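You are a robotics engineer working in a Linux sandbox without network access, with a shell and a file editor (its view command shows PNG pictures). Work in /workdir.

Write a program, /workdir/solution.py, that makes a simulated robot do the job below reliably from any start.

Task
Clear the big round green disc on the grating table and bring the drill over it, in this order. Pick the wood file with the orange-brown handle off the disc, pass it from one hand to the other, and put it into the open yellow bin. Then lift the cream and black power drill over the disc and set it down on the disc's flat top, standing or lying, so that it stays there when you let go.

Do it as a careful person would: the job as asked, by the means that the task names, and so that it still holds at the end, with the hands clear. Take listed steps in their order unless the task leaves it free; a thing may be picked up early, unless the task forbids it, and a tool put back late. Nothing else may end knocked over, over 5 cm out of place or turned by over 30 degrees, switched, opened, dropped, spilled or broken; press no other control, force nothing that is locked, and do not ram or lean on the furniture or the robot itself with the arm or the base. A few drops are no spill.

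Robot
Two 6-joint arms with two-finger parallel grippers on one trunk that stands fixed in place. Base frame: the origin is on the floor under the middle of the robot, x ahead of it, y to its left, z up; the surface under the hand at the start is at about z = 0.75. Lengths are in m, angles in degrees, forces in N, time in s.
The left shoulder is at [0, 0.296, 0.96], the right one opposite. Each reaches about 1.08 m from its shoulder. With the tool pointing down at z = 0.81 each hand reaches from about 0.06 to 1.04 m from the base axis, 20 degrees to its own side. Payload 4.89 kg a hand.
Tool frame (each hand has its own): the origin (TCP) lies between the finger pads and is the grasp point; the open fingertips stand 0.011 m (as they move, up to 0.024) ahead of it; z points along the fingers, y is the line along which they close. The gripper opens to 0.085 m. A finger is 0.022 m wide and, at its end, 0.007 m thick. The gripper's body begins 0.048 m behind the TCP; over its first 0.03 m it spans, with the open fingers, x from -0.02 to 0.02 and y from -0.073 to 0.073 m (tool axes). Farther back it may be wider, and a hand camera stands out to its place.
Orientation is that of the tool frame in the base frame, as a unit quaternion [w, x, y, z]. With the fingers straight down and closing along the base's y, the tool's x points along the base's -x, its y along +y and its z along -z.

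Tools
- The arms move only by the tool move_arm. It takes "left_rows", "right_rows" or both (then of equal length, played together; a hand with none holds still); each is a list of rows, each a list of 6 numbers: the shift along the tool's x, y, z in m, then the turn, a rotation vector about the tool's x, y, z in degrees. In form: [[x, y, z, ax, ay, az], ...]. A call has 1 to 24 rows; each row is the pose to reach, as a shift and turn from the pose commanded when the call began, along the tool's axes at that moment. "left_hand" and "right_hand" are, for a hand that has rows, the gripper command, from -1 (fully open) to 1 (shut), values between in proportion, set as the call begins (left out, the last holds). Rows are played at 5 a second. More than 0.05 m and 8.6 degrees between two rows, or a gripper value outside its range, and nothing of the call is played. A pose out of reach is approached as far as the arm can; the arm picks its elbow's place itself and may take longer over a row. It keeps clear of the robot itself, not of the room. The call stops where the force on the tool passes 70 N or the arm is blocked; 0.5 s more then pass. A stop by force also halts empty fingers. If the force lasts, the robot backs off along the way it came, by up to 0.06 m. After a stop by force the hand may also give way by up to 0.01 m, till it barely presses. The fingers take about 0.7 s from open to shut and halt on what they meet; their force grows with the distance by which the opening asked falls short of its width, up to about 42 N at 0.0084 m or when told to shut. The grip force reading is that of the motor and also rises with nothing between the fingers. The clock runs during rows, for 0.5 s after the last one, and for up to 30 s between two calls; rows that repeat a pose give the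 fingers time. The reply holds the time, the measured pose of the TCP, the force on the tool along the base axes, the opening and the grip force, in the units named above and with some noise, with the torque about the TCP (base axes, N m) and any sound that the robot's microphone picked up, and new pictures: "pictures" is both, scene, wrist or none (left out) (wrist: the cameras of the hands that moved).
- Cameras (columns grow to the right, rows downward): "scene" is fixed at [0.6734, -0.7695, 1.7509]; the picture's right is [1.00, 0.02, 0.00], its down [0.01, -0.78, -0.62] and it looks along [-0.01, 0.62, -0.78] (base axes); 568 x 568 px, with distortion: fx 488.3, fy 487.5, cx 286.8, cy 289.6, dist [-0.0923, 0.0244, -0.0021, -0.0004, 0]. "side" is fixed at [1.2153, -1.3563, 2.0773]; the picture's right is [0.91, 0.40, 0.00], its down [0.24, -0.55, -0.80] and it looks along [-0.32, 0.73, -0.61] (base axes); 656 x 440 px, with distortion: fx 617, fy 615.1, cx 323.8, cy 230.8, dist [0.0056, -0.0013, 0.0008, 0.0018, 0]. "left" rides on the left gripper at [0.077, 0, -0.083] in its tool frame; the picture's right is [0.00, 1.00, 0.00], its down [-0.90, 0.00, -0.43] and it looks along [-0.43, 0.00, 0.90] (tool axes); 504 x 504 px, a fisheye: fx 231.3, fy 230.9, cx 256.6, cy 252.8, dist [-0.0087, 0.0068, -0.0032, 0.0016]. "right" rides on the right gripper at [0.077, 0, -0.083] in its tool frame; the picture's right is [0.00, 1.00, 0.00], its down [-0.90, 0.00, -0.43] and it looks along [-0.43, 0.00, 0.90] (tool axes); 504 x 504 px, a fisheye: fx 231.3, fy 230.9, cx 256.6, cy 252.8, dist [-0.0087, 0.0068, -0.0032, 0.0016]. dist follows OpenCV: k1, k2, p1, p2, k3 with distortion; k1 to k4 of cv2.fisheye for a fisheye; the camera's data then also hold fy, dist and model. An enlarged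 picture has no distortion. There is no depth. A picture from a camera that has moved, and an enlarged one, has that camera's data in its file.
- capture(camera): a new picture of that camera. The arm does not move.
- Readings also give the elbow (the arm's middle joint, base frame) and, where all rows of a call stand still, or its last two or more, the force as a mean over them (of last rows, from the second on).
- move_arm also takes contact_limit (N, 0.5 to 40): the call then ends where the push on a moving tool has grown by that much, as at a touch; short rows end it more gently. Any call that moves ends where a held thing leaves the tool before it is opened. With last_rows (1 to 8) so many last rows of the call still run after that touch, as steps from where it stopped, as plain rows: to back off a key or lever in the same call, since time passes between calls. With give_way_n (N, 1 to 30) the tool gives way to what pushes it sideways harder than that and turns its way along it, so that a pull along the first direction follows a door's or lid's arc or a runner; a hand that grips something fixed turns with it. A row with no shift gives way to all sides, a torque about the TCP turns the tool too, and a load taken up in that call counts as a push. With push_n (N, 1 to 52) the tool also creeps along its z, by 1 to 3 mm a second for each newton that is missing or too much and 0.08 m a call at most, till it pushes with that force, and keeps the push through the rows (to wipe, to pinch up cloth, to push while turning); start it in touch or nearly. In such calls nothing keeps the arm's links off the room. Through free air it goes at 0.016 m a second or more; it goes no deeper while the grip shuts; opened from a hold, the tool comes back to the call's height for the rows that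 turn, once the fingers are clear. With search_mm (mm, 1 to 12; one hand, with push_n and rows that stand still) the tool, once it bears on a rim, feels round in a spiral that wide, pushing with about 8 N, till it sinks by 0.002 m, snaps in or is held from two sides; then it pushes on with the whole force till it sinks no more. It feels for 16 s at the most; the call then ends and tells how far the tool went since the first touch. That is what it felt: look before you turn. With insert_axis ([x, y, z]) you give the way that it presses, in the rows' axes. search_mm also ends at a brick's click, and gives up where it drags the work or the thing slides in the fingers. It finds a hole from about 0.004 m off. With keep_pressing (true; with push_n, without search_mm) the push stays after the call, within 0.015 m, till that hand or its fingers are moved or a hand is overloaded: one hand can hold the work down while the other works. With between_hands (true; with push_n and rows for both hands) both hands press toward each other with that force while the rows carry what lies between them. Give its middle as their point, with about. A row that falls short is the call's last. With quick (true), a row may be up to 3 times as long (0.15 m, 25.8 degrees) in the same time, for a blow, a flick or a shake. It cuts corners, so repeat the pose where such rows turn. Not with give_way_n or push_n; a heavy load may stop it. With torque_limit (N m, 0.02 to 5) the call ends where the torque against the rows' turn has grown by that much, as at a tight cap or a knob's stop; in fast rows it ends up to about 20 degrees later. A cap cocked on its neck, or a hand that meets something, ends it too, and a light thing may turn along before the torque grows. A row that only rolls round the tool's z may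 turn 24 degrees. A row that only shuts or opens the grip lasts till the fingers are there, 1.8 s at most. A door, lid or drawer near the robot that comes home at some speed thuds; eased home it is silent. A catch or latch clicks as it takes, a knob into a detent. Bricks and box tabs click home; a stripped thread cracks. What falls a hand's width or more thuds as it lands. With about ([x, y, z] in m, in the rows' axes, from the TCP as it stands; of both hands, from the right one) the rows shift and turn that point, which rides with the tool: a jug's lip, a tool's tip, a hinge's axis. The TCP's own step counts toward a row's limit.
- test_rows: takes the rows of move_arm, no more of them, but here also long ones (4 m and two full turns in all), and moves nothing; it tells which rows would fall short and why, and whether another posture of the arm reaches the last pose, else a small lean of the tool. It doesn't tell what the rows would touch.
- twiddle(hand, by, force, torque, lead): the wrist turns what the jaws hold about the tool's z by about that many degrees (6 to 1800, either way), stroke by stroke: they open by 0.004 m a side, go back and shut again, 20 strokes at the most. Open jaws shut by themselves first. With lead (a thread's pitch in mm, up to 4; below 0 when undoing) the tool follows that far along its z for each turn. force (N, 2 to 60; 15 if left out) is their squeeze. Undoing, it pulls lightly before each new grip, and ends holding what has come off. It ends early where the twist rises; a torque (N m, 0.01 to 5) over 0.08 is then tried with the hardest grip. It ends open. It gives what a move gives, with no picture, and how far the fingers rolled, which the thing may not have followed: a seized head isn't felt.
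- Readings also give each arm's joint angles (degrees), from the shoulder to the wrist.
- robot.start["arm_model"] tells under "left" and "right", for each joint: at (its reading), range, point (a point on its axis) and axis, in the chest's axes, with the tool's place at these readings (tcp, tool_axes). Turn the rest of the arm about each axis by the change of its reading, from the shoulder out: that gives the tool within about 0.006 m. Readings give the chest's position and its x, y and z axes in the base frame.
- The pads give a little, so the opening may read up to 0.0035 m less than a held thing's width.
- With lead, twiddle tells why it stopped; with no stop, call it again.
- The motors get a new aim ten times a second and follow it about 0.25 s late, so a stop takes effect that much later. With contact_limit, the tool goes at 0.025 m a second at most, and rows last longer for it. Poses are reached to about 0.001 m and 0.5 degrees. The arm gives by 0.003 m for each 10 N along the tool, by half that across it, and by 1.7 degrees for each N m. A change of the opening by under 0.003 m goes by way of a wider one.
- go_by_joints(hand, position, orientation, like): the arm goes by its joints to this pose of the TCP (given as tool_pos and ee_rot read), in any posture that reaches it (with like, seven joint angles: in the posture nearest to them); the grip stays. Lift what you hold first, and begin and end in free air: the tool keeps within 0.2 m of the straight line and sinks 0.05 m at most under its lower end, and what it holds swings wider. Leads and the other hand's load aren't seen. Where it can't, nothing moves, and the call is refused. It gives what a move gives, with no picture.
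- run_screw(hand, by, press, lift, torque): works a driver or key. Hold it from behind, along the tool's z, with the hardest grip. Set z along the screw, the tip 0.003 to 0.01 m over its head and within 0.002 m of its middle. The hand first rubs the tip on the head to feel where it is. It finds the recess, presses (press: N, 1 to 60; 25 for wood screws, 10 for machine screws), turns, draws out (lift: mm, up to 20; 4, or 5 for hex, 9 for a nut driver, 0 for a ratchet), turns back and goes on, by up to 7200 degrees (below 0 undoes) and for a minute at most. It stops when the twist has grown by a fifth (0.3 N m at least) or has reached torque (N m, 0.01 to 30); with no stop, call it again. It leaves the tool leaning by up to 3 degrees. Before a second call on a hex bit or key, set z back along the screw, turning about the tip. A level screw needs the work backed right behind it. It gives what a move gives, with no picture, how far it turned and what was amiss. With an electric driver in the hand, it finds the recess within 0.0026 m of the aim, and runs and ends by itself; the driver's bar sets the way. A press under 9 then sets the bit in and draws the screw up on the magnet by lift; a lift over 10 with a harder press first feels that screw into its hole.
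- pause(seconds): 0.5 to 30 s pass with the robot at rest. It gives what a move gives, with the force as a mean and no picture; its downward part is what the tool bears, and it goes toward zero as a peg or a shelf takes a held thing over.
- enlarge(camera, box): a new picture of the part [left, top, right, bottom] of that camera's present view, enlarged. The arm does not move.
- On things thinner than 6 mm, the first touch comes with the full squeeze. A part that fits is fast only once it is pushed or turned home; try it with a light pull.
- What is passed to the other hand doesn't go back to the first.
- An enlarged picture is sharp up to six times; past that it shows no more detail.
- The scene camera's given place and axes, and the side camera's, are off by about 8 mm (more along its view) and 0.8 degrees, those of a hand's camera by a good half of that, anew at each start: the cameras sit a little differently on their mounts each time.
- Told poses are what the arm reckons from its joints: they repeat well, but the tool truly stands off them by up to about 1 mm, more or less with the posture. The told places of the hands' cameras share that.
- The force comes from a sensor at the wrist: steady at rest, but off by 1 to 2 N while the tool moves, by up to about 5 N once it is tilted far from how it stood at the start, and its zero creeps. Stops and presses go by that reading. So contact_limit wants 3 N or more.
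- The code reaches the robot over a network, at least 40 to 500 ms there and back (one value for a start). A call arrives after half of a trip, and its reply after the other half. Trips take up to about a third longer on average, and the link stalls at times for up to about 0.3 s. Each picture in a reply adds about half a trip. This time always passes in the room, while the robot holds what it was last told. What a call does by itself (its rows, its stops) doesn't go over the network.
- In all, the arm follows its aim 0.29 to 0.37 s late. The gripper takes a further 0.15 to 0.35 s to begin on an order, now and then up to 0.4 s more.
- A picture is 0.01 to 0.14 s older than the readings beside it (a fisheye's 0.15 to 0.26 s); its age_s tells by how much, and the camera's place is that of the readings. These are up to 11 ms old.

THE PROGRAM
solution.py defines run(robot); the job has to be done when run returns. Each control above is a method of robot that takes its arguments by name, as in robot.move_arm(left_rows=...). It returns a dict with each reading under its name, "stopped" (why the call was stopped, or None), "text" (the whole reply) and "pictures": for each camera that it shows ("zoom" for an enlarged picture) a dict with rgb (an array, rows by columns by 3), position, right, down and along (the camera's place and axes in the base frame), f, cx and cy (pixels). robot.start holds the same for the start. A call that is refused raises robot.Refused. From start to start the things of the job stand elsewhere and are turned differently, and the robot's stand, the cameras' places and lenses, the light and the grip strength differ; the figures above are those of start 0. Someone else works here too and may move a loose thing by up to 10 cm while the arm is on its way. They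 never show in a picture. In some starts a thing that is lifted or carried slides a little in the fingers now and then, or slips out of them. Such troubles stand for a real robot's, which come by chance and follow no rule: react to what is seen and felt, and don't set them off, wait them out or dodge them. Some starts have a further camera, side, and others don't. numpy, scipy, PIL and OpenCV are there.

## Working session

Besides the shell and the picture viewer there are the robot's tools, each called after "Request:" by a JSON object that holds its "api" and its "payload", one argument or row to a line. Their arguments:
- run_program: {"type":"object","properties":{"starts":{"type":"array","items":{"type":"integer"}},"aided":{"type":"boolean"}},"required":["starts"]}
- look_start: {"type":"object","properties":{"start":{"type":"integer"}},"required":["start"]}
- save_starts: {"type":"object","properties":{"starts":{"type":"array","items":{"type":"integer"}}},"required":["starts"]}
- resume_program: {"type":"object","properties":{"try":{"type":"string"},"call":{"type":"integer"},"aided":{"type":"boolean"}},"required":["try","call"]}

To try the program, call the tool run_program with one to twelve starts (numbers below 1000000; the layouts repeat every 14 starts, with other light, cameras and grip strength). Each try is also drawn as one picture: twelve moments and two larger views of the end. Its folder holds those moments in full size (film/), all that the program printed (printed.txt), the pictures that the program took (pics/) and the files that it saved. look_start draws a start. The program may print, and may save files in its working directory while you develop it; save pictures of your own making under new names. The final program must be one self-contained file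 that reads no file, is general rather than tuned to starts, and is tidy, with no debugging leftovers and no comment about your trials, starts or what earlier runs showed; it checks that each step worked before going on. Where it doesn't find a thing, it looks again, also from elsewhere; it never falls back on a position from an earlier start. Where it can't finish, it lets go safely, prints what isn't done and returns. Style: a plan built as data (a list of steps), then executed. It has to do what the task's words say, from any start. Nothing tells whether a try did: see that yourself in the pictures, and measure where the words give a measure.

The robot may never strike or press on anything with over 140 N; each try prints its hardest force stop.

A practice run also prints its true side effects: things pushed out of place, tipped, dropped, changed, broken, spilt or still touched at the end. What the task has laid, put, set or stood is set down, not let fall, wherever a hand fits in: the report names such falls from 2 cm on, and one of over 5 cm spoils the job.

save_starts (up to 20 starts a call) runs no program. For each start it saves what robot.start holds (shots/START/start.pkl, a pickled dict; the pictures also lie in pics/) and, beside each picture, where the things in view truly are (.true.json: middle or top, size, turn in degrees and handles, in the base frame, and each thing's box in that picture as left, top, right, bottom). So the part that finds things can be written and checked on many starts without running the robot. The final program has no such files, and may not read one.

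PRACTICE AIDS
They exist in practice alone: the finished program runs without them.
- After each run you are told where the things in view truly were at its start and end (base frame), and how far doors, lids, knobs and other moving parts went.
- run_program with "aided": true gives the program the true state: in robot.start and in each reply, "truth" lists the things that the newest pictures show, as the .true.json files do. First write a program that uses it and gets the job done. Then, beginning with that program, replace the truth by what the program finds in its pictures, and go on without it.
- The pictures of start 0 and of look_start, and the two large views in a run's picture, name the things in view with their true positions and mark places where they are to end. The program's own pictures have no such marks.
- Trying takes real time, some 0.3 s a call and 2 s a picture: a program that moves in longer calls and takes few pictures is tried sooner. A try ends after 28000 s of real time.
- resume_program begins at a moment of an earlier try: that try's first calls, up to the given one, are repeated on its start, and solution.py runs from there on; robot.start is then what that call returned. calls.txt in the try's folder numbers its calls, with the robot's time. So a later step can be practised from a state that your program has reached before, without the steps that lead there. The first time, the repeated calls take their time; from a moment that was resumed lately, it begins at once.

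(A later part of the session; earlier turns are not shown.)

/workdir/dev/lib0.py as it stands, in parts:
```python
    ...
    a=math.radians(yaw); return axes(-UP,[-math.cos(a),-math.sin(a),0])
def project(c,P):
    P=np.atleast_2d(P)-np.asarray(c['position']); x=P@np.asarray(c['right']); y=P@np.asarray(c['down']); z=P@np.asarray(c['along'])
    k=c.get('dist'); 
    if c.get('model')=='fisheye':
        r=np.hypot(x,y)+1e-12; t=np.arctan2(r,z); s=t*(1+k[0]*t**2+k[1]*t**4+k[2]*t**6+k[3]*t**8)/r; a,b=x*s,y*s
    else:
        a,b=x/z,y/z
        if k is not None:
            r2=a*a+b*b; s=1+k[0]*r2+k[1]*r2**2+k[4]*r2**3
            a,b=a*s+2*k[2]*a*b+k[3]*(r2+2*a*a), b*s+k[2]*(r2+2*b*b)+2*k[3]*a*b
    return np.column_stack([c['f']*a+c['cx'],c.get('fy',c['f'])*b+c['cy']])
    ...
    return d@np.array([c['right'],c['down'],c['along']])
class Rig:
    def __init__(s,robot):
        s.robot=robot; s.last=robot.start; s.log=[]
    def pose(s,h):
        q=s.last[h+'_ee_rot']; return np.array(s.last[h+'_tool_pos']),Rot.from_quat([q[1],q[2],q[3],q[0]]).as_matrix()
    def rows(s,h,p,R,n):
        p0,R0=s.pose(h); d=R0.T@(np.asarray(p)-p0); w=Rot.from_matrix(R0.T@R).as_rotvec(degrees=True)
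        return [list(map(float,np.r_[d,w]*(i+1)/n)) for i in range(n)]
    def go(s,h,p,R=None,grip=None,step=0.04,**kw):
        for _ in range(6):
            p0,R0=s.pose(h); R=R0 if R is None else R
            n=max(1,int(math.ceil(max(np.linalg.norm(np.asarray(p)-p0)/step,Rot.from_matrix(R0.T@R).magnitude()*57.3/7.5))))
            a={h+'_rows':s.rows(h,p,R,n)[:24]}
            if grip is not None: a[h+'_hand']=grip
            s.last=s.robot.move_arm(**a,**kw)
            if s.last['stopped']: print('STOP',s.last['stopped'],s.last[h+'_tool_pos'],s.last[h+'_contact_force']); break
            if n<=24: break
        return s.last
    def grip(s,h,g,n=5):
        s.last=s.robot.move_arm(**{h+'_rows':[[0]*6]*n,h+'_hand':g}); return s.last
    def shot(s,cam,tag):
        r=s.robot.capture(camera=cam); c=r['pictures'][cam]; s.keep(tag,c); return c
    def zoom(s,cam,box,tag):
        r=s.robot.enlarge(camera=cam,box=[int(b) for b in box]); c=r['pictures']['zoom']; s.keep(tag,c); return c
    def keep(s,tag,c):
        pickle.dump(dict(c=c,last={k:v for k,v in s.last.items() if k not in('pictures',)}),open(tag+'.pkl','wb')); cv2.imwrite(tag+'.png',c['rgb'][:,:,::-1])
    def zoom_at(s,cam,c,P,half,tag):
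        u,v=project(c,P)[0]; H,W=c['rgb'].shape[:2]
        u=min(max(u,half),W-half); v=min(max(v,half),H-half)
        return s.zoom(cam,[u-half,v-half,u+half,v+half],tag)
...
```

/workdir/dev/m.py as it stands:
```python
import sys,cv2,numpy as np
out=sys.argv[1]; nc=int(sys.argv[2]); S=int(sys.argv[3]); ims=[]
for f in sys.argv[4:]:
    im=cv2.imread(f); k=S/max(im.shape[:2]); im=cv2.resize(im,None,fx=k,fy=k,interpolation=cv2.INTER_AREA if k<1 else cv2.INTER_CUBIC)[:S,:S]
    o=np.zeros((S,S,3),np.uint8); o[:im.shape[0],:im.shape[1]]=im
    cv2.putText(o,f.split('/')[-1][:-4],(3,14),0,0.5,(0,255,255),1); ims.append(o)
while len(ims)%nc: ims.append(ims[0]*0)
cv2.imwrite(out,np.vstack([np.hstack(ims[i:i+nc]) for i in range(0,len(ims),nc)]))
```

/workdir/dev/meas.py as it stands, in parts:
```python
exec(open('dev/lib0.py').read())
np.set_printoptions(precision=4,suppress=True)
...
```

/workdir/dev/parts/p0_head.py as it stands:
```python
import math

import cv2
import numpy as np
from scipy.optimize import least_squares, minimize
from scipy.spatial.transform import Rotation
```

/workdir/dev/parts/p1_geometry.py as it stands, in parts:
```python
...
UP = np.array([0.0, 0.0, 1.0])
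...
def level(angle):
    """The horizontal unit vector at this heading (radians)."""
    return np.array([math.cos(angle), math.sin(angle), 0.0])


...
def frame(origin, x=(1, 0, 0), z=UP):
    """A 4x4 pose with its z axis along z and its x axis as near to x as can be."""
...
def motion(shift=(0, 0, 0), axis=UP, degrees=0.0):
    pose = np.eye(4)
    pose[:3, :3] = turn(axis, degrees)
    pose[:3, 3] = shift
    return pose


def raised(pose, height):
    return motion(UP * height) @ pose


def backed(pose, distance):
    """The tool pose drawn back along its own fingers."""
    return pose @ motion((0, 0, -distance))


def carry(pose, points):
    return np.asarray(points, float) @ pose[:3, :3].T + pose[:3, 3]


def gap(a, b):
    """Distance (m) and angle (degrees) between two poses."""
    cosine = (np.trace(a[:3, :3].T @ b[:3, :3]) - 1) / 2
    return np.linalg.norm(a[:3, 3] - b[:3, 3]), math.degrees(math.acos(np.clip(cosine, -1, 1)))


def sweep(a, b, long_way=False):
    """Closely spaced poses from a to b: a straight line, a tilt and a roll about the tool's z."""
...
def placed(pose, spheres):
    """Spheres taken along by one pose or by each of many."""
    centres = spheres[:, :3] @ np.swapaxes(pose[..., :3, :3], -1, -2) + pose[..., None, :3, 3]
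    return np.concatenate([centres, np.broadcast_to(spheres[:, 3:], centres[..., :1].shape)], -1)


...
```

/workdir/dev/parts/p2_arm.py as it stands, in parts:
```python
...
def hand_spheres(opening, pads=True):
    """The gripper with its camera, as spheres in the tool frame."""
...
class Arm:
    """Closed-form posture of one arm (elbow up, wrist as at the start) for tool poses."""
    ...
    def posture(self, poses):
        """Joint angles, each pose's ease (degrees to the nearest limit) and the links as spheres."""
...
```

```bash
cd /workdir; cat > dev/rig1.py <<'E'
import pickle,json
np.set_printoptions(precision=4,suppress=True,linewidth=150)
class Rig:
    def __init__(self, robot):
        self.robot, self.now = robot, robot.start
        chest=np.array(robot.start['chest position'])
        self.arms={h:Arm(robot.start['arm_model'][h],chest) for h in ('left','right')} if 'arm_model' in robot.start else None
        self.n=0
    def pose(self, hand):
        w, x, y, z = self.now[hand + "_ee_rot"]
        pose = np.eye(4)
        pose[:3, :3] = Rotation.from_quat([x, y, z, w]).as_matrix()
        pose[:3, 3] = self.now[hand + "_tool_pos"]
        return pose
    def play(self, paths, speed=1.0, **options):
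        effort = {}
        for hand, path in paths.items():
            steps = np.array([gap(a, b) for a, b in zip(path, path[1:])]) / (0.04, 7.0)
            effort[hand] = np.r_[0, np.cumsum(steps.max(1) + 1e-6)]
        total = max(e[-1] for e in effort.values()) / speed
        calls = max(1, math.ceil(total / 20))
        count = math.ceil(total / calls) + 2
        pace = np.minimum(1, np.minimum(np.arange(1, count + 1), np.arange(count, 0, -1)) / 3)
        for call in range(calls):
            share = (call + np.cumsum(pace) / pace.sum()) / calls
            rows = {}
            for hand, path in paths.items():
                local = np.linalg.inv(self.pose(hand)) @ path
                at = np.clip(share,0,1) * effort[hand][-1]
                shifts = [np.interp(at, effort[hand], local[:, i, 3]) for i in range(3)]
                turns = Slerp(effort[hand], Rotation.from_matrix(local[:, :3, :3]))(at)
                rows[hand + "_rows"] = np.column_stack([*shifts, turns.as_rotvec(degrees=True)]).tolist()
            self.now = self.robot.move_arm(**rows, **options)
            extra=[l for l in self.now['text'].split('\n') if not any(l.startswith(p) for p in ('clock','left_','right_','chest','left joints allow','right joints allow','truth'))]
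            if extra: print('   >>',self.now['clock'],extra)
            if self.now["stopped"]:
                return self.now["stopped"]
    def path(self,hand,*goals):
        out=[self.pose(hand)[None]]
        for g in goals:
            best=None
            for lw in (False,True):
                p=sweep(out[-1][-1],g,lw); j,e,_=self.arms[hand].posture(p)
                if np.abs(np.diff(j[:,5])).max()<90: best=p; break
            if e.min()<3: print('  low ease',hand,e.min(),j[e.argmin()])
            out.append(p[1:])
        return np.concatenate(out)
    def go(self,hand,*goals,**kw): return self.play({hand:self.path(hand,*goals)},**kw)
    def grip(self,hand,opening,n=4):
        self.now=self.robot.move_arm(**{hand+'_rows':[[0]*6]*n,hand+'_hand':float(np.clip(1-2*opening/0.085,-1,1))})
    def say(self,tag,h):
        r=self.now; print(tag,r['clock'],h,r[h+'_tool_pos'],'F',r[h+'_contact_force'],'T',r[h+'_torque'],'w',r[h+'_grip_width'],r[h+'_grip_force'])
    def keep(s,tag,c,r):
        pickle.dump(dict(c=c,truth=r.get('truth'),last={k:v for k,v in s.now.items() if k not in('pictures',)}),open(tag+'.pkl','wb')); cv2.imwrite(tag+'.png',c['rgb'][:,:,::-1])
        s.T={t['name']:t for t in r.get('truth',[])}
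    def shot(s,cam,tag):
        r=s.robot.capture(camera=cam); c=r['pictures'][cam]; s.keep(tag,c,r); return c
    def zoom(s,cam,box,tag):
        r=s.robot.enlarge(camera=cam,box=[int(b) for b in box]); c=r['pictures']['zoom']; s.keep(tag,c,r); return c
    def zoom_at(s,cam,c,P,half,tag):
        u,v=project(c,P)[0]; H,W=c['rgb'].shape[:2]
        u=min(max(u,half),W-half); v=min(max(v,half),H-half)
        return s.zoom(cam,[u-half,v-half,u+half,v+half],tag)
E
sed -i 's/import Rotation/import Rotation, Slerp/' dev/parts/p0_head.py
python3 - <<'E'
s=open('dev/lib0.py').read()
open('dev/cam0.py','w').write(s[s.index('def project'):s.index('class Rig')])
E
cat > dev/e2.py <<'E'
def run(robot):
    g=Rig(robot); T={t['name']:t for t in robot.start['truth']}; sc=robot.start['pictures']['scene']
    F=T['wood file']; u=level(math.radians(F['yaw'])); top=T['green disc top']['top']
    butt=np.array([*F['centre'][:2],top[2]+0.0168])-u*0.1225
    file=frame(butt,x=u)@motion(axis=(0,1,0),degrees=3.4)
    P=carry(file,(0.05,0,0)); P[2]=top[2]+0.026
    best=None
    for sgn in (1,-1):
        for pitch in (0,10,-10,20,-20):
            G=frame(P,x=u*sgn,z=-UP)@motion(axis=(0,1,0),degrees=pitch)
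            j,e,_=g.arms['right'].posture(np.array([G,backed(G,0.08)])); sc_=min(e.min(),20)-abs(pitch)*0.3-abs(j[0,5])*0.02
            if best is None or sc_>best[0]: best=(sc_,G,sgn,pitch)
    G=best[1]; print(best[2:])
    g.go('right',backed(G,0.08)); g.shot('right','a_pre'); g.grip('right',0.055)
    g.go('right',backed(G,0.015)); g.say('above','right')
    g.go('right',raised(G,-0.012),speed=0.1,contact_limit=5); g.say('touch','right')
    g.go('right',raised(g.pose('right'),0.005)); g.say('backed','right'); g.grip('right',0); g.say('shut','right')
    hold=np.linalg.inv(g.pose('right'))@file
    g.shot('right','a_shut')
    g.go('right',raised(g.pose('right'),0.08),speed=0.6); g.now=robot.pause(seconds=1); g.say('lifted','right'); g.shot('right','a_lift'); print(g.T.get('wood file'))
    best=None
    take=frame((0.145,0,0),x=(1,0,0),z=(0,1,0))
    for yaw in range(0,360,20):
      for side in (1,-1):
        for roll in (-60,-45,-30,30,45,60):
            H=frame((0.62,-0.22,1.13),x=level(math.radians(yaw)))@motion(axis=(1,0,0),degrees=roll)@motion((-0.1,0,0))
            R=H@np.linalg.inv(hold); tk=frame((0.145,0,0),x=(1,0,0),z=(0,side,0))@motion(axis=(0,1,0),degrees=20)@motion((0,0,-0.012)); L=H@tk
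            if L[2,2]>-0.3 or L[1,2]>-0.2: continue
            jr,er,sr=g.arms['right'].posture(R[None]); jl,el,sl=g.arms['left'].posture(np.array([L,backed(L,0.1)]))
            d=(np.linalg.norm(sr[0][:,None,:3]-sl[0][None,:,:3],axis=2)-sr[0][:,None,3]-sl[0][None,:,3]).min()
            s_=min(er.min(),el.min(),25)+min(d,0.12)*200
            if best is None or s_>best[0]: best=(s_,R,L,H,tk,yaw,side,roll,er,el,d,jr,jl)
    print(best[5:]); R,L,H,tk=best[1:5]
    g.play({'right':g.path('right',R),'left':g.path('left',backed(L,0.12))},speed=0.7); g.say('present','right')
    g.shot('right','b_right'); g.shot('left','b_left'); print(g.T.get('wood file'),carry(H,(0.1225,0,0)))
    g.grip('left',0.04); g.go('left',L,speed=0.5); g.say('at','left'); g.shot('left','c_left'); g.shot('right','c_right')
    g.grip('left',0,6); g.say('shut','left'); g.say('shut','right')
    g.zoom_at('scene',sc,L[:3,3]+UP*0.03,110,'c_scene')
    g.grip('right',0.06); g.say('open','left'); g.go('right',backed(g.pose('right'),0.12)); g.now=robot.pause(seconds=1);g.say('away','left');g.say('away','right')
    g.shot('left','d_left'); c=g.shot('right','d_right'); print(g.T.get('wood file'))
    g.grip('right',0.085)
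    L=g.pose('left'); Rr=g.pose('right'); n=L[:3,1]*np.sign(L[2,1]); tgt=L[:3,3]-L[:3,2]*0.05
    eye=tgt+n*0.24
    C=frame(eye,x=L[:3,2],z=-n); Ct=frame((0.077,0,-0.083),x=(1,0,0),z=(-0.43,0,0.903))
    g.go('right',C@np.linalg.inv(Ct)); c=g.shot('right','e_right'); g.zoom_at('right',c,tgt,130,'e_zoom')
    Lq=g.pose('left'); g.go('left',Lq@motion(axis=(0,0,1),degrees=-90 if g.now['left_joint angles'][6]<0 else 90)); g.zoom_at('right',c,tgt,130,'e_zoom2'); g.say('turned','left');print(g.T.get('wood file'))
    g.go('left',frame((0.55,0.25,1.2),x=(-1,0,0),z=-UP)); g.now=robot.pause(seconds=1); g.say('level','left'); g.shot('left','f_left'); print(g.T.get('wood file'))
    D=np.array(T['power drill']['centre']); t=math.radians(38)
    G=frame((D[0]-0.026,D[1],0.953),x=(1,0,0),z=(math.sin(t),0,-math.cos(t)))
    g.go('right',raised(backed(G,0.15),0.1),backed(G,0.12)); c=g.shot('right','g_pre'); print(g.T.get('power drill'))
    g.go('right',backed(G,0.05)); g.now=robot.pause(seconds=1); g.say('zero','right'); g.shot('right','g_near');g.go('right',G,speed=0.2,contact_limit=5); g.say('at','right'); g.zoom_at('scene',sc,G[:3,3],90,'g_scene')
    g.grip('right',0,6); g.say('shut','right'); g.shot('right','g_shut')
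    g.go('right',raised(g.pose('right'),0.03),speed=0.2); g.now=robot.pause(seconds=1); g.say('lift','right'); g.shot('right','g_lift'); print(g.T.get('power drill'))
    q=g.pose('right'); hi=motion((-0.09,0,0.27))@q; over=motion(np.array([top[0]+0.02,top[1]+0.02,hi[2,3]])-hi[:3,3])@hi
    g.go('right',hi,speed=0.5); g.go('right',over,speed=0.5); g.now=robot.pause(seconds=1); g.say('over','right'); g.shot('right','h_over'); print(g.T.get('power drill'))
    g.go('right',raised(over,-0.07),speed=0.1,contact_limit=10); g.now=robot.pause(seconds=1);g.say('down','right')
    g.zoom_at('scene',sc,g.pose('right')[:3,3]-UP*0.08,120,'h_scene')
    g.grip('right',0.085,6); g.say('open','right'); g.go('right',backed(g.pose('right'),0.1)); g.shot('right','h_end'); print(g.T.get('power drill'))
E
cat dev/parts/p0_head.py dev/parts/p1_geometry.py dev/parts/p2_arm.py dev/cam0.py dev/rig1.py dev/e2.py > solution.py
```

```text
(no output)
```

Request:
{"api": "run_program", "payload": {
  "starts": [13],
  "aided": true
}}

```text
start 13: the program crashed; ended at 102 s after 52 calls; force stops 0; side effects: wood file is still touched; power drill is still touched; picture: runs/004_start13/film.png
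truly, at the start (base frame, m): wood file middle [0.758, -0.288, 1.012], turned 175.0 degrees; parts bin middle [0.795, 0.375, 0.812], turned 63.0 degrees; power drill middle [0.888, 0.158, 0.888], turned 180.0 degrees; green disc top top [0.714, -0.306, 0.997], turned 0.0 degrees; drill chuck middle [0.763, 0.158, 0.948], turned to 0.0 degrees (shut 0.0, open 360.0); drill torque collar middle [0.801, 0.158, 0.948], turned to 240.0 degrees (shut 0.0, open 240.0)
truly, at the end (base frame, m): wood file middle [0.573, 0.253, 1.193], turned 175.0 degrees; parts bin middle [0.795, 0.375, 0.812], turned 63.0 degrees; power drill middle [0.823, 0.126, 1.149], turned -159.0 degrees; green disc top top [0.714, -0.306, 0.997], turned 0.0 degrees; drill speed switch middle [0.784, 0.135, 1.235], slid to 0.0 (shut 0.0, open 0.012); drill direction switch middle [0.808, 0.122, 1.174], slid to 0.005 (shut -0.005, open 0.005); drill trigger middle [0.792, 0.116, 1.151], slid to -0.0 (shut 0.0, open 0.009); drill torque collar middle [0.728, 0.104, 1.189], turned to 240.0 degrees (shut 0.0, open 240.0); drill chuck middle [0.693, 0.091, 1.182], turned to 0.0 degrees (shut 0.0, open 360.0); battery release button middle [0.778, 0.081, 1.037], turned to -0.0 degrees (shut 0.0, open 12.0); drill battery middle [0.836, 0.101, 1.038], turned -159.0 degrees
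truly, parts that move: drill chuck turns from 0 (shut) to 360 (open) degrees: 0 at the start, 0 to 0 on the way, 0 at the end; drill torque collar turns from 0 (shut) to 240 (open) degrees: 240 at the start, 240 to 240 on the way, 240 at the end; drill speed switch slides from 0 (shut) to 12 (open) mm: 0 at the start, 0 to 0 on the way, 0 at the end; drill trigger slides from 0 (shut) to 9 (open) mm: -0 at the start, -0 to -0 on the way, -0 at the end; drill direction switch slides from -5 (shut) to 5 (open) mm: 5 at the start, 5 to 5 on the way, 5 at the end; battery release button turns from 0 (shut) to 12 (open) degrees: -0 at the start, -0 to -0 on the way, -0 at the end
 1.193], 'size': [0.245, 0.03, 0.03], 'yaw': 175.0, 'tilt': 89, 'foot_top_z': [1.137, 1.249]}
{'name': 'power drill', 'centre': [0.888, 0.158, 0.888], 'size': [0.152, 0.07, 0.183], 'yaw': 180.0, 'tilt': 180, 'foot_top_z': [0.797, 0.98], 'handles': [[0.892, 0.158, 0.86]]}
zero 81.8 right [0.8312, 0.1584, 0.992] F [-0.1, 0.6, -1.3] T [-0.09, -0.12, -0.02] w 0.0851 0.0
at 85.5 right [0.8615, 0.1581, 0.9532] F [-0.1, 0.8, -0.8] T [-0.1, -0.08, -0.06] w 0.0851 0.1
shut 88.8 right [0.8613, 0.1586, 0.9531] F [2.3, 4.1, -1.2] T [-0.13, -0.06, -0.05] w 0.0592 27.2
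lift 94.1 right [0.8621, 0.1578, 0.9831] F [1.0, 0.9, -18.3] T [-0.12, 0.41, -0.06] w 0.0592 27.1
{'name': 'power drill', 'centre': [0.904, 0.157, 0.922], 'size': [0.152, 0.07, 0.183], 'yaw': -180.0, 'tilt': 165, 'foot_top_z': [0.814, 1.03], 'handles': [[0.915, 0.157, 0.896]]}
  low ease right -2.003439169913591 [  35.5437   61.1976   -0.0034   93.3663  110.5333 -150.5512]
   >> 98.4 ['right hand out of reach, approached as far as the arm can: row 14 (row 14: joint 3 at its end (1 is at the shoulder); short by 0.01 m and 0.0 degrees)']
  low ease right -4.8783274424756655 [ -0.1164   7.4519  82.1548 127.1687  89.6751 179.8783]
   >> 101.1 ['right hand out of reach, approached as far as the arm can: row 9 (row 9: joint 6 at its end (1 is at the shoulder); short by 0.004 m and 3.0 degrees)']
Traceback (most recent call last):
  File "solution.py", line 327, in run
    g.go('right',hi,speed=0.5); g.go('right',over,speed=0.5); g.now=robot.pause(seconds=1); g.say('over','right'); g.shot('right','h_over'); print(g.T.get('power drill'))
                                ~~~~^^^^^^^^^^^^^^^^^^^^^^^^
  File "solution.py", line 257, in go
    def go(self,hand,*goals,**kw): return self.play({hand:self.path(hand,*goals)},**kw)
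                                          ~~~~~~~~~^^^^^^^^^^^^^^^^^^^^^^^^^^^^^^^^^^^^
  File "solution.py", line 242, in play
    self.now = self.robot.move_arm(**rows, **options)
               ~~~~~~~~~~~~~~~~~~~^^^^^^^^^^^^^^^^^^^
Refused: row 1 steps farther than a row can; nothing moved
```

```bash
cd /workdir/runs/004_start13; head -n 32 printed.txt | cut -c1-330; python3 ../../dev/m.py ../../dev/m1.png 4 450 a_pre.png a_lift.png b_left.png c_left.png c_right.png c_scene.png d_left.png e_zoom.png e_zoom2.png g_pre.png g_scene.png g_lift.png
```

```text
(1, 0)
above 8.5 right [0.8305, -0.2947, 1.0377] F [-0.7, 1.1, 0.0] T [-0.16, -0.1, 0.02] w 0.0551 0.1
   >> 11.2 ["stopped in row 9 (right hand): the force on the tool changed by as much as was asked; the commanded pose now lies on the row's line, as far along as the tool got"]
touch 11.2 right [0.8307, -0.2947, 1.0174] F [0.5, 0.2, 1.5] T [-0.07, 0.08, 0.01] w 0.0551 0.0
backed 12.7 right [0.8308, -0.2946, 1.0221] F [0.2, 0.8, -0.4] T [-0.11, 0.03, -0.01] w 0.0551 0.1
shut 15.1 right [0.8307, -0.2947, 1.0221] F [-0.1, 0.2, -0.6] T [-0.08, -0.01, 0.02] w 0.0296 27.1
lifted 19.5 right [0.8303, -0.2943, 1.1017] F [-0.4, 0.8, -1.6] T [-0.12, -0.09, 0.0] w 0.0296 27.1
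{'name': 'wood file', 'centre': [0.758, -0.289, 1.092], 'size': [0.245, 0.03, 0.03], 'yaw': 175.0, 'tilt': 2, 'foot_top_z': [1.075, 1.108]}
(20, -1, 30, array([25.114]), array([53.0229, 51.0989]), np.float64(0.23500250846829085), array([[ -8.137 ,   5.3794,  86.5939,  79.6286,  61.7684, 149.886 ]]), array([[  33.606 ,   31.7279,   82.3267,  175.3588,   78.0225, -107.6562],
       [  31.41  ,   17.9124,   95.4612,  174.4345,   76.0985, -108.7426]]))
present 29.6 right [0.5738, -0.242, 1.1398] F [0.6, 2.3, -1.7] T [-0.23, 0.06, 0.09] w 0.0296 26.6
{'name': 'wood file', 'centre': [0.643, -0.215, 1.134], 'size': [0.245, 0.03, 0.03], 'yaw': 18.0, 'tilt': 31, 'foot_top_z': [1.108, 1.16]} [ 0.6411 -0.2123  1.13  ]
at 35.5 left [0.6545, -0.1971, 1.1352] F [1.1, 1.7, 0.4] T [-0.07, 0.13, -0.23] w 0.04 0.0
shut 39.2 left [0.6553, -0.1977, 1.1367] F [2.3, -0.4, 3.2] T [-0.1, 0.56, -0.07] w 0.0056 25.5
shut 39.2 right [0.5739, -0.2415, 1.1384] F [-1.6, 3.5, -4.3] T [-0.28, -0.27, -0.02] w 0.0296 26.8
open 42.2 left [0.6549, -0.1972, 1.135] F [0.6, 1.3, -0.1] T [-0.04, -0.06, -0.21] w 0.0048 25.0
away 46.2 left [0.6549, -0.1972, 1.135] F [0.7, 0.9, 0.0] T [0.01, -0.02, -0.17] w 0.0052 25.1
away 46.2 right [0.5878, -0.3, 1.2427] F [0.0, 1.9, -0.5] T [-0.17, -0.02, 0.06] w 0.0603 0.2
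{'name': 'wood file', 'centre': [0.642, -0.213, 1.129], 'size': [0.245, 0.03, 0.03], 'yaw': 18.0, 'tilt': 31, 'foot_top_z': [1.101, 1.158]}
turned 67.0 left [0.6553, -0.1973, 1.1348] F [0.8, 1.5, 0.0] T [-0.05, 0.07, -0.21] w 0.0052 24.9
{'name': 'wood file', 'centre': [0.664, -0.209, 1.151], 'size': [0.245, 0.03, 0.03], 'yaw': 69.0, 'tilt': 75, 'foot_top_z': [1.027, 1.274]}
level 73.2 left [0.5505, 0.2508, 1.1987] F [-0.6, -0.7, -1.4] T [0.09, 0.0, 0.01] w 0.0048 25.1
{'name': 'wood file', 'centre': [0.572, 0.253, 1.193], 'size': [0.245, 0.03, 0.03], 'yaw': 175.0, 'tilt': 89, 'foot_top_z': [1.137, 1.249]}
{'name': 'power drill', 'centre': [0.888, 0.158, 0.888], 'size': [0.152, 0.07, 0.183], 'yaw': 180.0, 'tilt': 180, 'foot_top_z': [0.797, 0.98], 'handles': [[0.892, 0.158, 0.86]]}
zero 81.8 right [0.8312, 0.1584, 0.992] F [-0.1, 0.6, -1.3] T [-0.09, -0.12, -0.02] w 0.0851 0.0
at 85.5 right [0.8615, 0.1581, 0.9532] F [-0.1, 0.8, -0.8] T [-0.1, -0.08, -0.06] w 0.0851 0.1
shut 88.8 right [0.8613, 0.1586, 0.9531] F [2.3, 4.1, -1.2] T [-0.13, -0.06, -0.05] w 0.0592 27.2
lift 94.1 right [0.8621, 0.1578, 0.9831] F [1.0, 0.9, -18.3] T [-0.12, 0.41, -0.06] w 0.0592 27.1
{'name': 'power drill', 'centre': [0.904, 0.157, 0.922], 'size': [0.152, 0.07, 0.183], 'yaw': -180.0, 'tilt': 165, 'foot_top_z': [0.814, 1.03], 'handles': [[0.915, 0.157, 0.896]]}
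  low ease right -2.003439169913591 [  35.5437   61.1976   -0.0034   93.3663  110.5333 -150.5512]
   >> 98.4 ['right hand out of reach, approached as far as the arm can: row 14 (row 14: joint 3 at its end (1 is at the shoulder); short by 0.01 m and 0.0 degrees)']
  low ease right -4.8783274424756655 [ -0.1164   7.4519  82.1548 127.1687  89.6751 179.8783]
```

View /workdir/dev/m1.png

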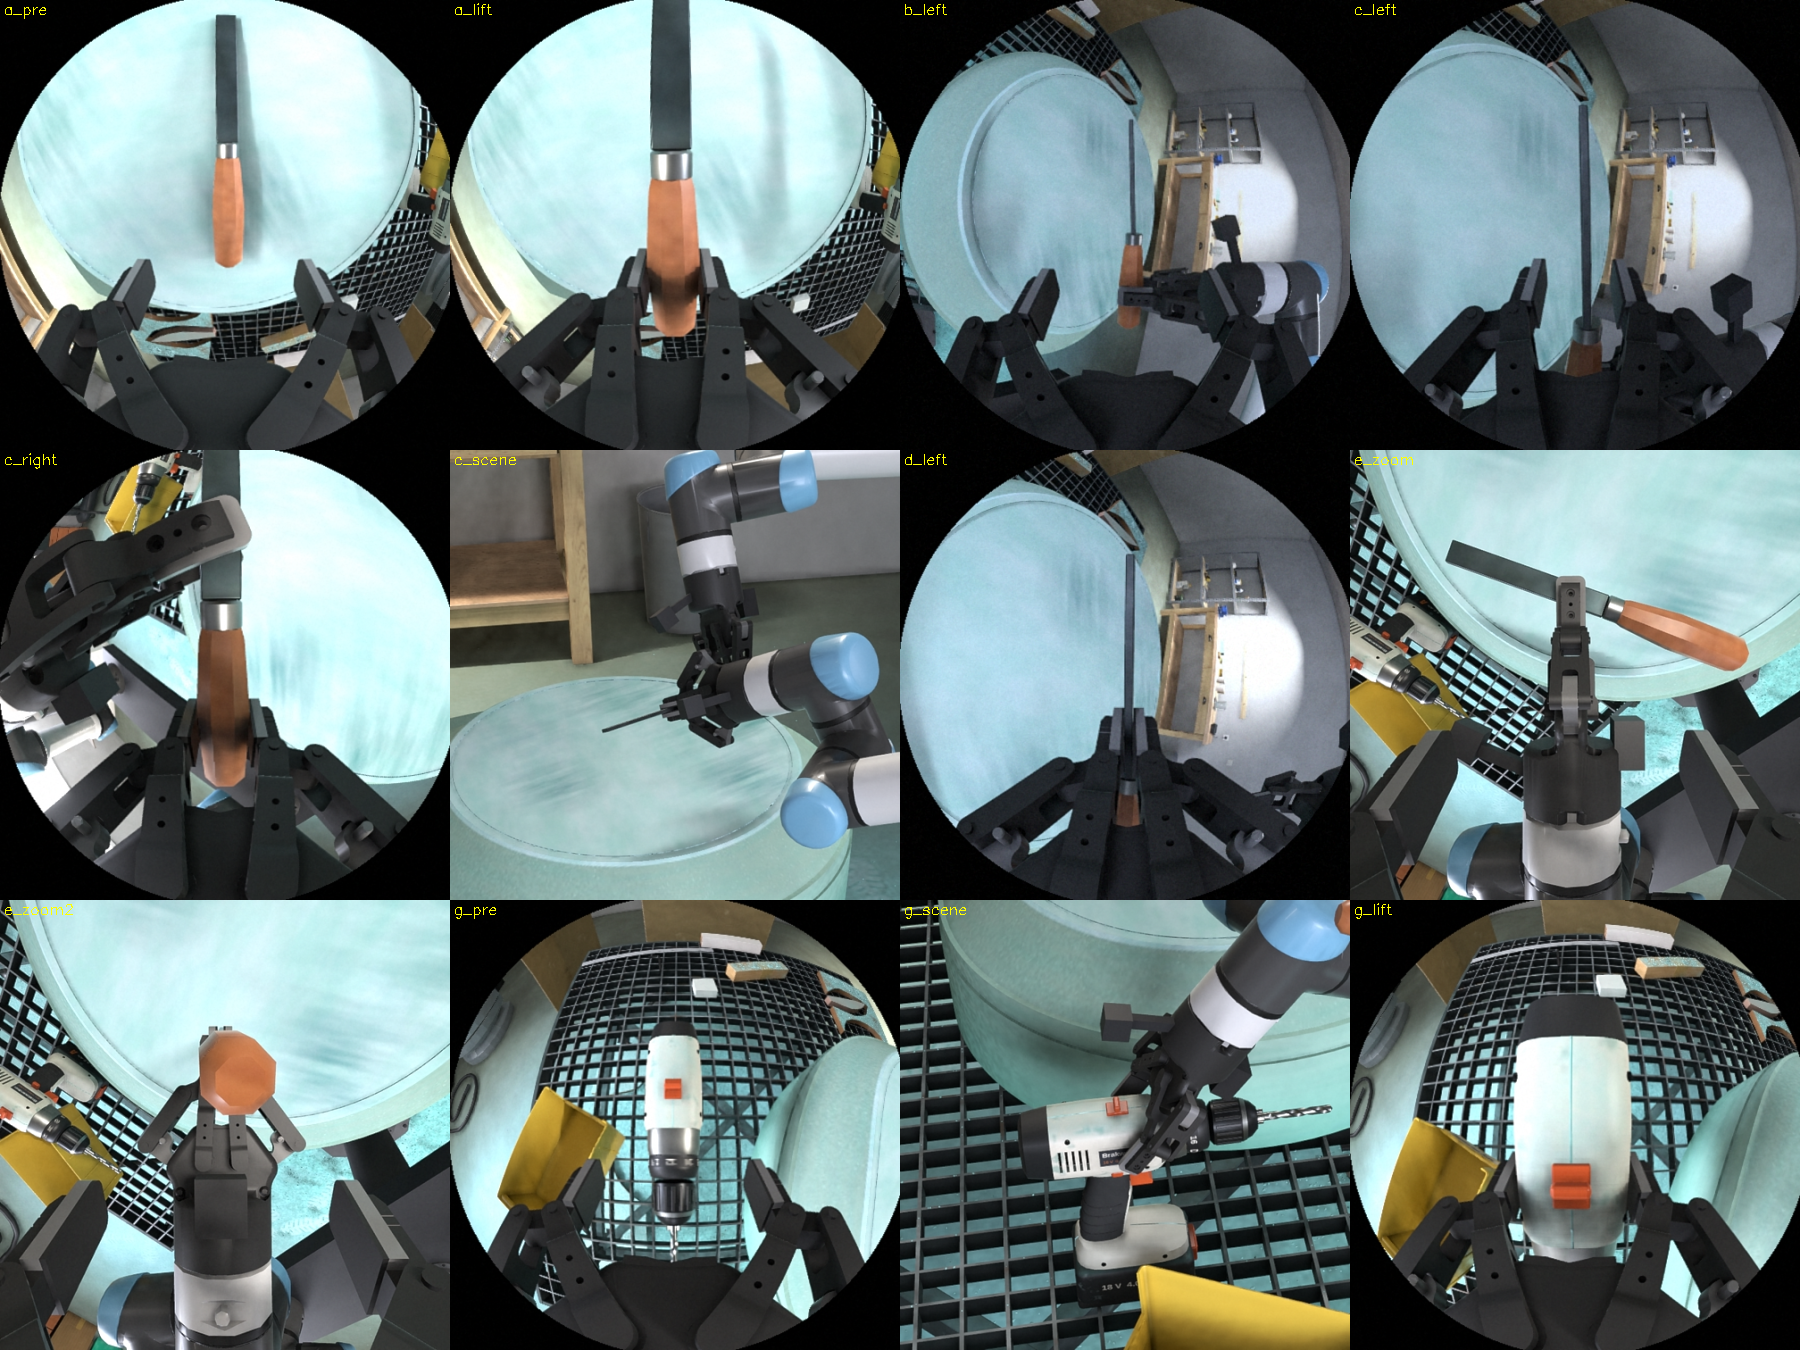

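```bash
cd /workdir; cat > dev/ld.py <<'E'
import pickle,glob,json,sys
for f in ('p0_head','p1_geometry','p2_arm'): exec(open(f'/workdir/dev/parts/{f}.py').read())
exec(open('/workdir/dev/cam0.py').read())
np.set_printoptions(precision=4,suppress=True,linewidth=150)
def pose(r,h):
    q=r[h+'_ee_rot']; T=np.eye(4); T[:3,:3]=Rotation.from_quat([*q[1:],q[0]]).as_matrix(); T[:3,3]=r[h+'_tool_pos']; return T
def ld(f): return pickle.load(open(f,'rb'))
def draw_spheres(im,c,S,col=(0,255,0),k=1):
    uv=project(c,S[:,:3]); d=np.linalg.norm(S[:,:3]-c['position'],axis=1)
    for (u,v),r in zip(uv,S[:,3]/d*c['f']): cv2.circle(im,(int((u+.5)*k),int((v+.5)*k)),int(r*k),col,1)
E
cat > dev/t2.py <<'E'
exec(open('dev/ld.py').read())
ims=[]
for t,h,w in [('e_zoom','left',0.005),('e_zoom2','left',0.005),('g_scene','right',0.085)]:
    d=ld(f'runs/004_start13/{t}.pkl'); c=d['c']; im=c['rgb'][:,:,::-1]; k=800/im.shape[0]; im=cv2.resize(im,None,fx=k,fy=k); im=(255*(im/255.)**0.7).astype(np.uint8)
    draw_spheres(im,c,placed(pose(d['last'],h),hand_spheres(w)),k=k); ims.append(im[:,80:720])
cv2.imwrite('dev/m1.png',np.hstack(ims))
E
python3 dev/t2.py
cat > dev/e3.py <<'E'
def run(robot):
    g=Rig(robot); T={t['name']:t for t in robot.start['truth']}; sc=robot.start['pictures']['scene']
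    D=np.array(T['power drill']['centre']); first=True
    g.go('left',frame((0.4,0.45,1.25),x=(-1,0,0),z=-UP))
    for i,(dx,z,t) in enumerate([(-0.046,0.950,35),(-0.040,0.950,35),(-0.052,0.948,35),(-0.046,0.944,30),(-0.034,0.944,28),(-0.046,0.950,42),(-0.046,0.944,42)]):
        t=math.radians(t)
        G=frame((D[0]+dx,D[1],z),x=(1,0,0),z=(math.sin(t),0,-math.cos(t)))
        if first:
            g.go('right',raised(backed(G,0.15),0.1),backed(G,0.12)); first=False
            c=g.shot('right','pre'); g.zoom_at('right',c,D+[-0.04,0,0.06],110,'prez')
        print('---',dx,z,math.degrees(t))
        g.go('right',backed(G,0.04)); g.go('right',G,speed=0.2,contact_limit=4); g.say('at','right')
        g.grip('right',0,6); g.say('shut','right')
        g.go('right',raised(g.pose('right'),0.025),speed=0.2); g.now=robot.pause(seconds=1); g.say('lift','right'); g.shot('right',f'lift{i}'); d=g.T.get('power drill'); print(d['centre'],d['tilt'])
        q=g.pose('right'); g.go('right',motion((-0.04,0,0))@q,speed=1);g.go('right',q,speed=1); g.shot('right',f'lift{i}b'); d=g.T.get('power drill'); print(d['centre'],d['tilt'])
        g.go('right',raised(g.pose('right'),-0.035),speed=0.1,contact_limit=16); g.say('down','right')
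        g.grip('right',0.085,6); g.go('right',backed(g.pose('right'),0.06)); g.shot('right',f'after{i}'); d=g.T.get('power drill'); print(d['centre'],d['tilt'],d['yaw']); D=np.array(d['centre'])
E
cat dev/parts/p0_head.py dev/parts/p1_geometry.py dev/parts/p2_arm.py dev/cam0.py dev/rig1.py dev/e3.py > solution.py
```

```text
(no output)
```

View /workdir/dev/m1.png

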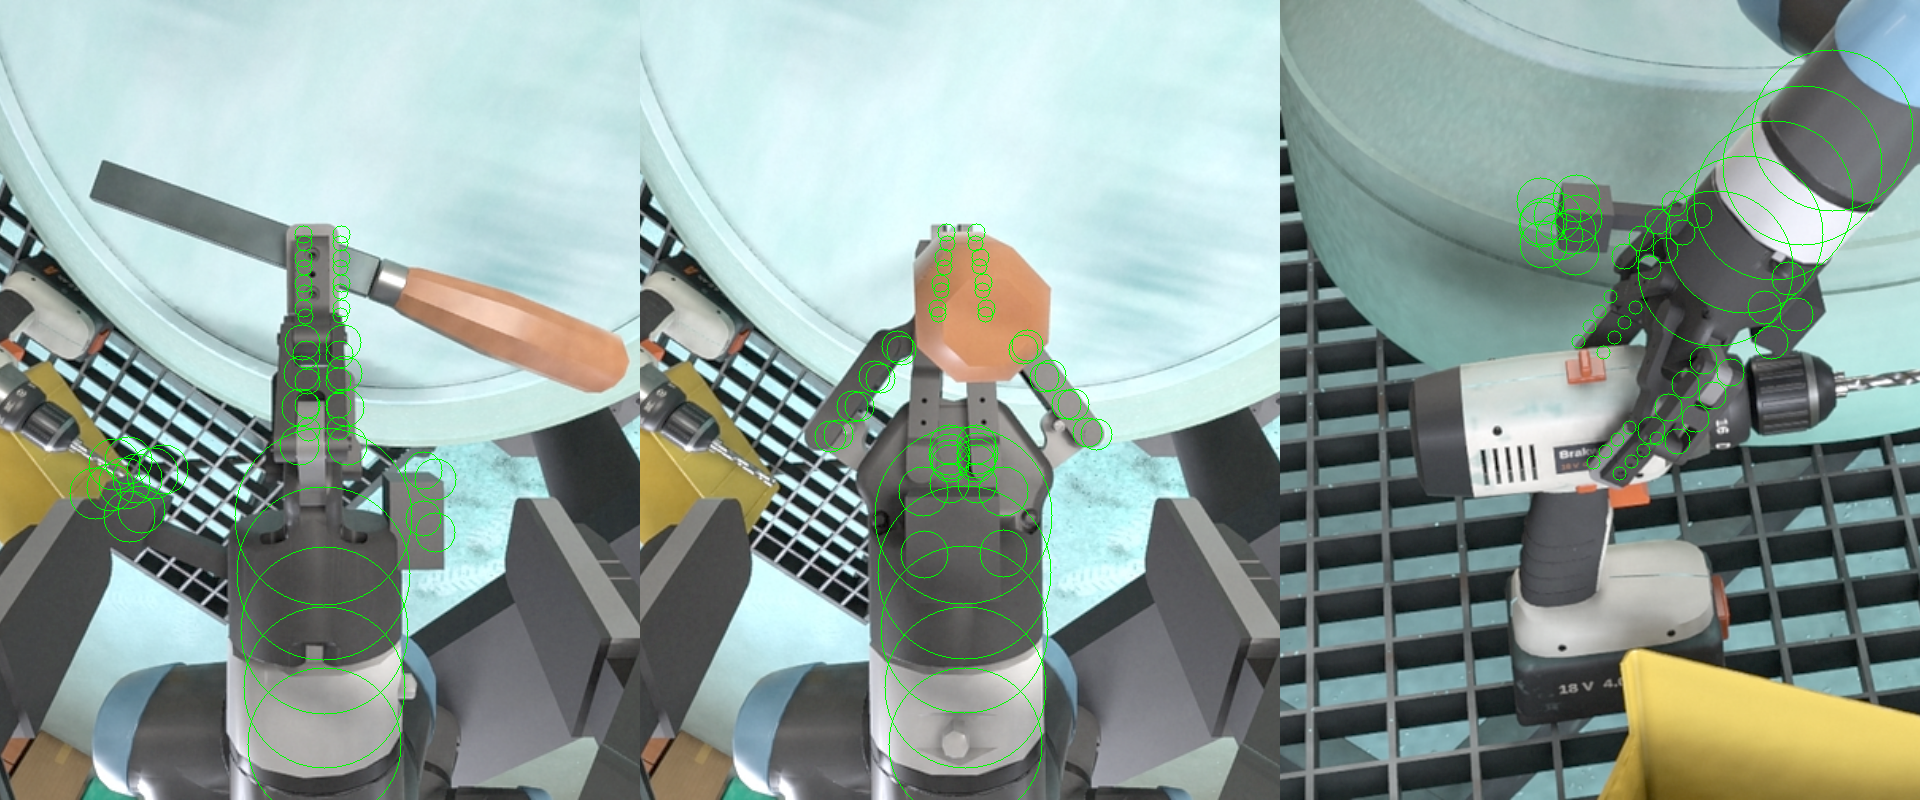

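Request:
{"api": "run_program", "payload": {
  "starts": [0],
  "aided": true
}}

```text
start 0: the program ran to its end; ended at 171 s after 96 calls; force stops 0; side effects: none; picture: runs/005_start0/film.png
truly, at the start (base frame, m): wood file middle [0.855, -0.33, 1.012], turned 89.0 degrees; parts bin middle [0.598, 0.239, 0.812], turned -24.0 degrees; power drill middle [0.888, 0.058, 0.888], turned 180.0 degrees; green disc top top [0.714, -0.406, 0.997], turned 0.0 degrees; drill chuck middle [0.763, 0.058, 0.948], turned to 0.0 degrees (shut 0.0, open 360.0); drill torque collar middle [0.801, 0.058, 0.948], turned to 240.0 degrees (shut 0.0, open 240.0)
truly, at the end (base frame, m): wood file middle [0.855, -0.33, 1.012], turned 89.0 degrees; parts bin middle [0.598, 0.239, 0.812], turned -24.0 degrees; power drill middle [0.824, 0.06, 0.888], turned 180.0 degrees; green disc top top [0.714, -0.406, 0.997], turned 0.0 degrees; drill torque collar middle [0.737, 0.06, 0.948], turned to 239.8 degrees (shut 0.0, open 240.0); drill chuck middle [0.699, 0.06, 0.948], turned to -0.0 degrees (shut 0.0, open 360.0); drill speed switch middle [0.808, 0.06, 0.982], slid to 0.0 (shut 0.0, open 0.012); drill direction switch middle [0.814, 0.055, 0.915], slid to 0.005 (shut -0.005, open 0.005); drill trigger middle [0.792, 0.06, 0.897], slid to -0.0 (shut 0.0, open 0.009); battery release button middle [0.746, 0.06, 0.787], turned to -0.0 degrees (shut 0.0, open 12.0); drill battery middle [0.806, 0.06, 0.776], turned 180.0 degrees
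truly, parts that move: drill chuck turns from 0 (shut) to 360 (open) degrees: 0 at the start, 0 to 0 on the way, -0 at the end; drill torque collar turns from 0 (shut) to 240 (open) degrees: 240 at the start, 239.7 to 240 on the way, 239.8 at the end; drill speed switch slides from 0 (shut) to 12 (open) mm: 0 at the start, 0 to 0 on the way, 0 at the end; drill trigger slides from 0 (shut) to 9 (open) mm: -0 at the start, -0 to -0 on the way, -0 at the end; battery release button turns from 0 (shut) to 12 (open) degrees: -0 at the start, -0 to -0 on the way, -0 at the end; drill direction switch slides from -5 (shut) to 5 (open) mm: 5 at the start, 5 to 5 on the way, 5 at the end
7, -0.8, -0.2] T [0.09, 0.13, 0.07] w 0.058 41.6
lift 90.3 right [0.799, 0.059, 0.9683] F [1.3, -0.5, -18.0] T [0.05, 0.38, 0.02] w 0.058 41.0
[0.838, 0.059, 0.909] 174
[0.838, 0.059, 0.91] 173
   >> 97.2 ["stopped in row 10 (right hand): the force on the tool changed by as much as was asked; the commanded pose now lies on the row's line, as far along as the tool got"]
down 97.2 right [0.7984, 0.0587, 0.9513] F [0.8, -0.5, -14.2] T [0.04, 0.26, 0.02] w 0.058 41.4
[0.822, 0.059, 0.888] 180 180.0
--- -0.034 0.944 28.0
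at 106.3 right [0.788, 0.0593, 0.9443] F [0.7, -0.6, -0.3] T [0.07, 0.12, 0.06] w 0.0852 0.1
shut 108.9 right [0.788, 0.0589, 0.9445] F [0.1, -3.2, -0.4] T [0.04, 0.09, 0.03] w 0.0585 41.1
lift 112.5 right [0.7883, 0.059, 0.9683] F [1.0, -0.1, -17.9] T [0.01, 0.26, 0.0] w 0.0585 41.3
[0.822, 0.059, 0.912] 180
[0.823, 0.059, 0.913] 180
   >> 119.9 ["stopped in row 11 (right hand): the force on the tool changed by as much as was asked; the commanded pose now lies on the row's line, as far along as the tool got"]
down 119.9 right [0.7883, 0.0584, 0.9444] F [1.2, -0.8, -14.1] T [0.07, 0.17, 0.04] w 0.0585 41.0
[0.823, 0.059, 0.888] 180 180.0
--- -0.046 0.95 42.0
at 129.3 right [0.7766, 0.0591, 0.9505] F [1.5, -1.5, -0.5] T [0.13, 0.16, 0.13] w 0.0852 0.0
shut 131.9 right [0.7765, 0.0589, 0.9506] F [1.3, -1.4, -0.1] T [0.09, 0.2, 0.08] w 0.0585 40.8
lift 136.3 right [0.7773, 0.0589, 0.9754] F [1.3, -1.0, -18.0] T [0.06, 0.49, 0.09] w 0.0585 40.5
[0.824, 0.059, 0.913] 180
[0.824, 0.06, 0.913] 180
   >> 142.9 ["stopped in row 11 (right hand): the force on the tool changed by as much as was asked; the commanded pose now lies on the row's line, as far along as the tool got"]
down 142.9 right [0.777, 0.0588, 0.9503] F [2.6, -0.9, -12.8] T [0.08, 0.23, 0.1] w 0.0585 40.9
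[0.824, 0.059, 0.888] 180 180.0
--- -0.046 0.944 42.0
at 152.3 right [0.7769, 0.0589, 0.9449] F [-0.2, -0.3, 1.4] T [0.02, 0.17, 0.02] w 0.0852 0.0
shut 154.9 right [0.7771, 0.0588, 0.9449] F [1.5, -0.4, 2.2] T [0.05, 0.14, 0.06] w 0.058 41.1
lift 158.5 right [0.7775, 0.0588, 0.968] F [1.5, -0.8, -17.4] T [0.05, 0.55, 0.06] w 0.058 41.3
[0.824, 0.059, 0.911] 180
[0.823, 0.059, 0.912] 180
   >> 165.6 ["stopped in row 11 (right hand): the force on the tool changed by as much as was asked; the commanded pose now lies on the row's line, as far along as the tool got"]
down 165.6 right [0.7772, 0.0596, 0.9451] F [3.5, 0.0, -11.1] T [0.17, 0.36, 0.05] w 0.058 40.9
[0.824, 0.06, 0.888] 180 180.0
```

```bash
cd /workdir/runs/005_start0; grep -v '>>' printed.txt | head -n 34 | cut -c1-130; python3 ../../dev/m.py ../../dev/m1.png 3 600 prez.png lift0.png lift3.png
```

```text
--- -0.046 0.95 35.0
at 16.2 right [0.842, 0.0579, 0.9497] F [1.2, -0.3, 0.0] T [0.01, 0.19, 0.02] w 0.0852 0.0
shut 18.7 right [0.8419, 0.0574, 0.9498] F [1.3, -1.1, -0.1] T [0.11, 0.18, 0.06] w 0.0585 41.4
lift 23.1 right [0.8423, 0.0573, 0.9753] F [1.7, -0.7, -18.1] T [0.06, 0.51, 0.03] w 0.0585 41.1
[0.887, 0.058, 0.913] 179
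[0.886, 0.058, 0.912] 177
down 29.6 right [0.8413, 0.0578, 0.9525] F [0.6, -0.3, -13.8] T [0.0, 0.16, -0.03] w 0.0585 41.1
[0.88, 0.058, 0.888] 180 180.0
--- -0.04 0.95 35.0
at 38.7 right [0.84, 0.0582, 0.9496] F [1.1, -0.8, -0.3] T [0.07, 0.14, 0.05] w 0.0852 0.0
shut 41.3 right [0.8399, 0.0578, 0.9496] F [1.1, -0.5, -0.3] T [0.04, 0.16, 0.02] w 0.0585 41.3
lift 45.8 right [0.84, 0.0577, 0.9745] F [1.2, -0.6, -17.4] T [0.04, 0.45, 0.02] w 0.0585 41.3
[0.88, 0.058, 0.914] 179
[0.881, 0.059, 0.914] 179
down 52.4 right [0.84, 0.0584, 0.9493] F [1.6, -0.2, -13.8] T [-0.03, 0.27, 0.03] w 0.0585 41.7
[0.88, 0.059, 0.888] 180 180.0
--- -0.052 0.948 35.0
at 61.4 right [0.8279, 0.059, 0.9474] F [1.2, -0.5, -0.5] T [0.03, 0.15, 0.05] w 0.0848 0.1
shut 63.9 right [0.8279, 0.0589, 0.9476] F [-2.7, -1.5, -0.1] T [0.05, 0.11, 0.02] w 0.058 41.1
lift 68.4 right [0.8282, 0.0586, 0.9728] F [1.4, -0.5, -18.0] T [0.02, 0.37, 0.03] w 0.058 41.3
[0.869, 0.059, 0.908] 170
[0.869, 0.059, 0.907] 170
down 74.1 right [0.8268, 0.0588, 0.9581] F [0.7, -0.5, -12.3] T [0.01, 0.29, 0.07] w 0.058 41.3
[0.845, 0.059, 0.888] 180 180.0
--- -0.046 0.944 29.999999999999996
at 84.2 right [0.7992, 0.059, 0.944] F [0.7, -0.7, 0.0] T [0.07, 0.11, 0.06] w 0.0852 0.1
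shut 86.8 right [0.7991, 0.0589, 0.9438] F [0.7, -0.8, -0.2] T [0.09, 0.13, 0.07] w 0.058 41.6
lift 90.3 right [0.799, 0.059, 0.9683] F [1.3, -0.5, -18.0] T [0.05, 0.38, 0.02] w 0.058 41.0
[0.838, 0.059, 0.909] 174
[0.838, 0.059, 0.91] 173
down 97.2 right [0.7984, 0.0587, 0.9513] F [0.8, -0.5, -14.2] T [0.04, 0.26, 0.02] w 0.058 41.4
[0.822, 0.059, 0.888] 180 180.0
--- -0.034 0.944 28.0
at 106.3 right [0.788, 0.0593, 0.9443] F [0.7, -0.6, -0.3] T [0.07, 0.12, 0.06] w 0.0852 0.1
```

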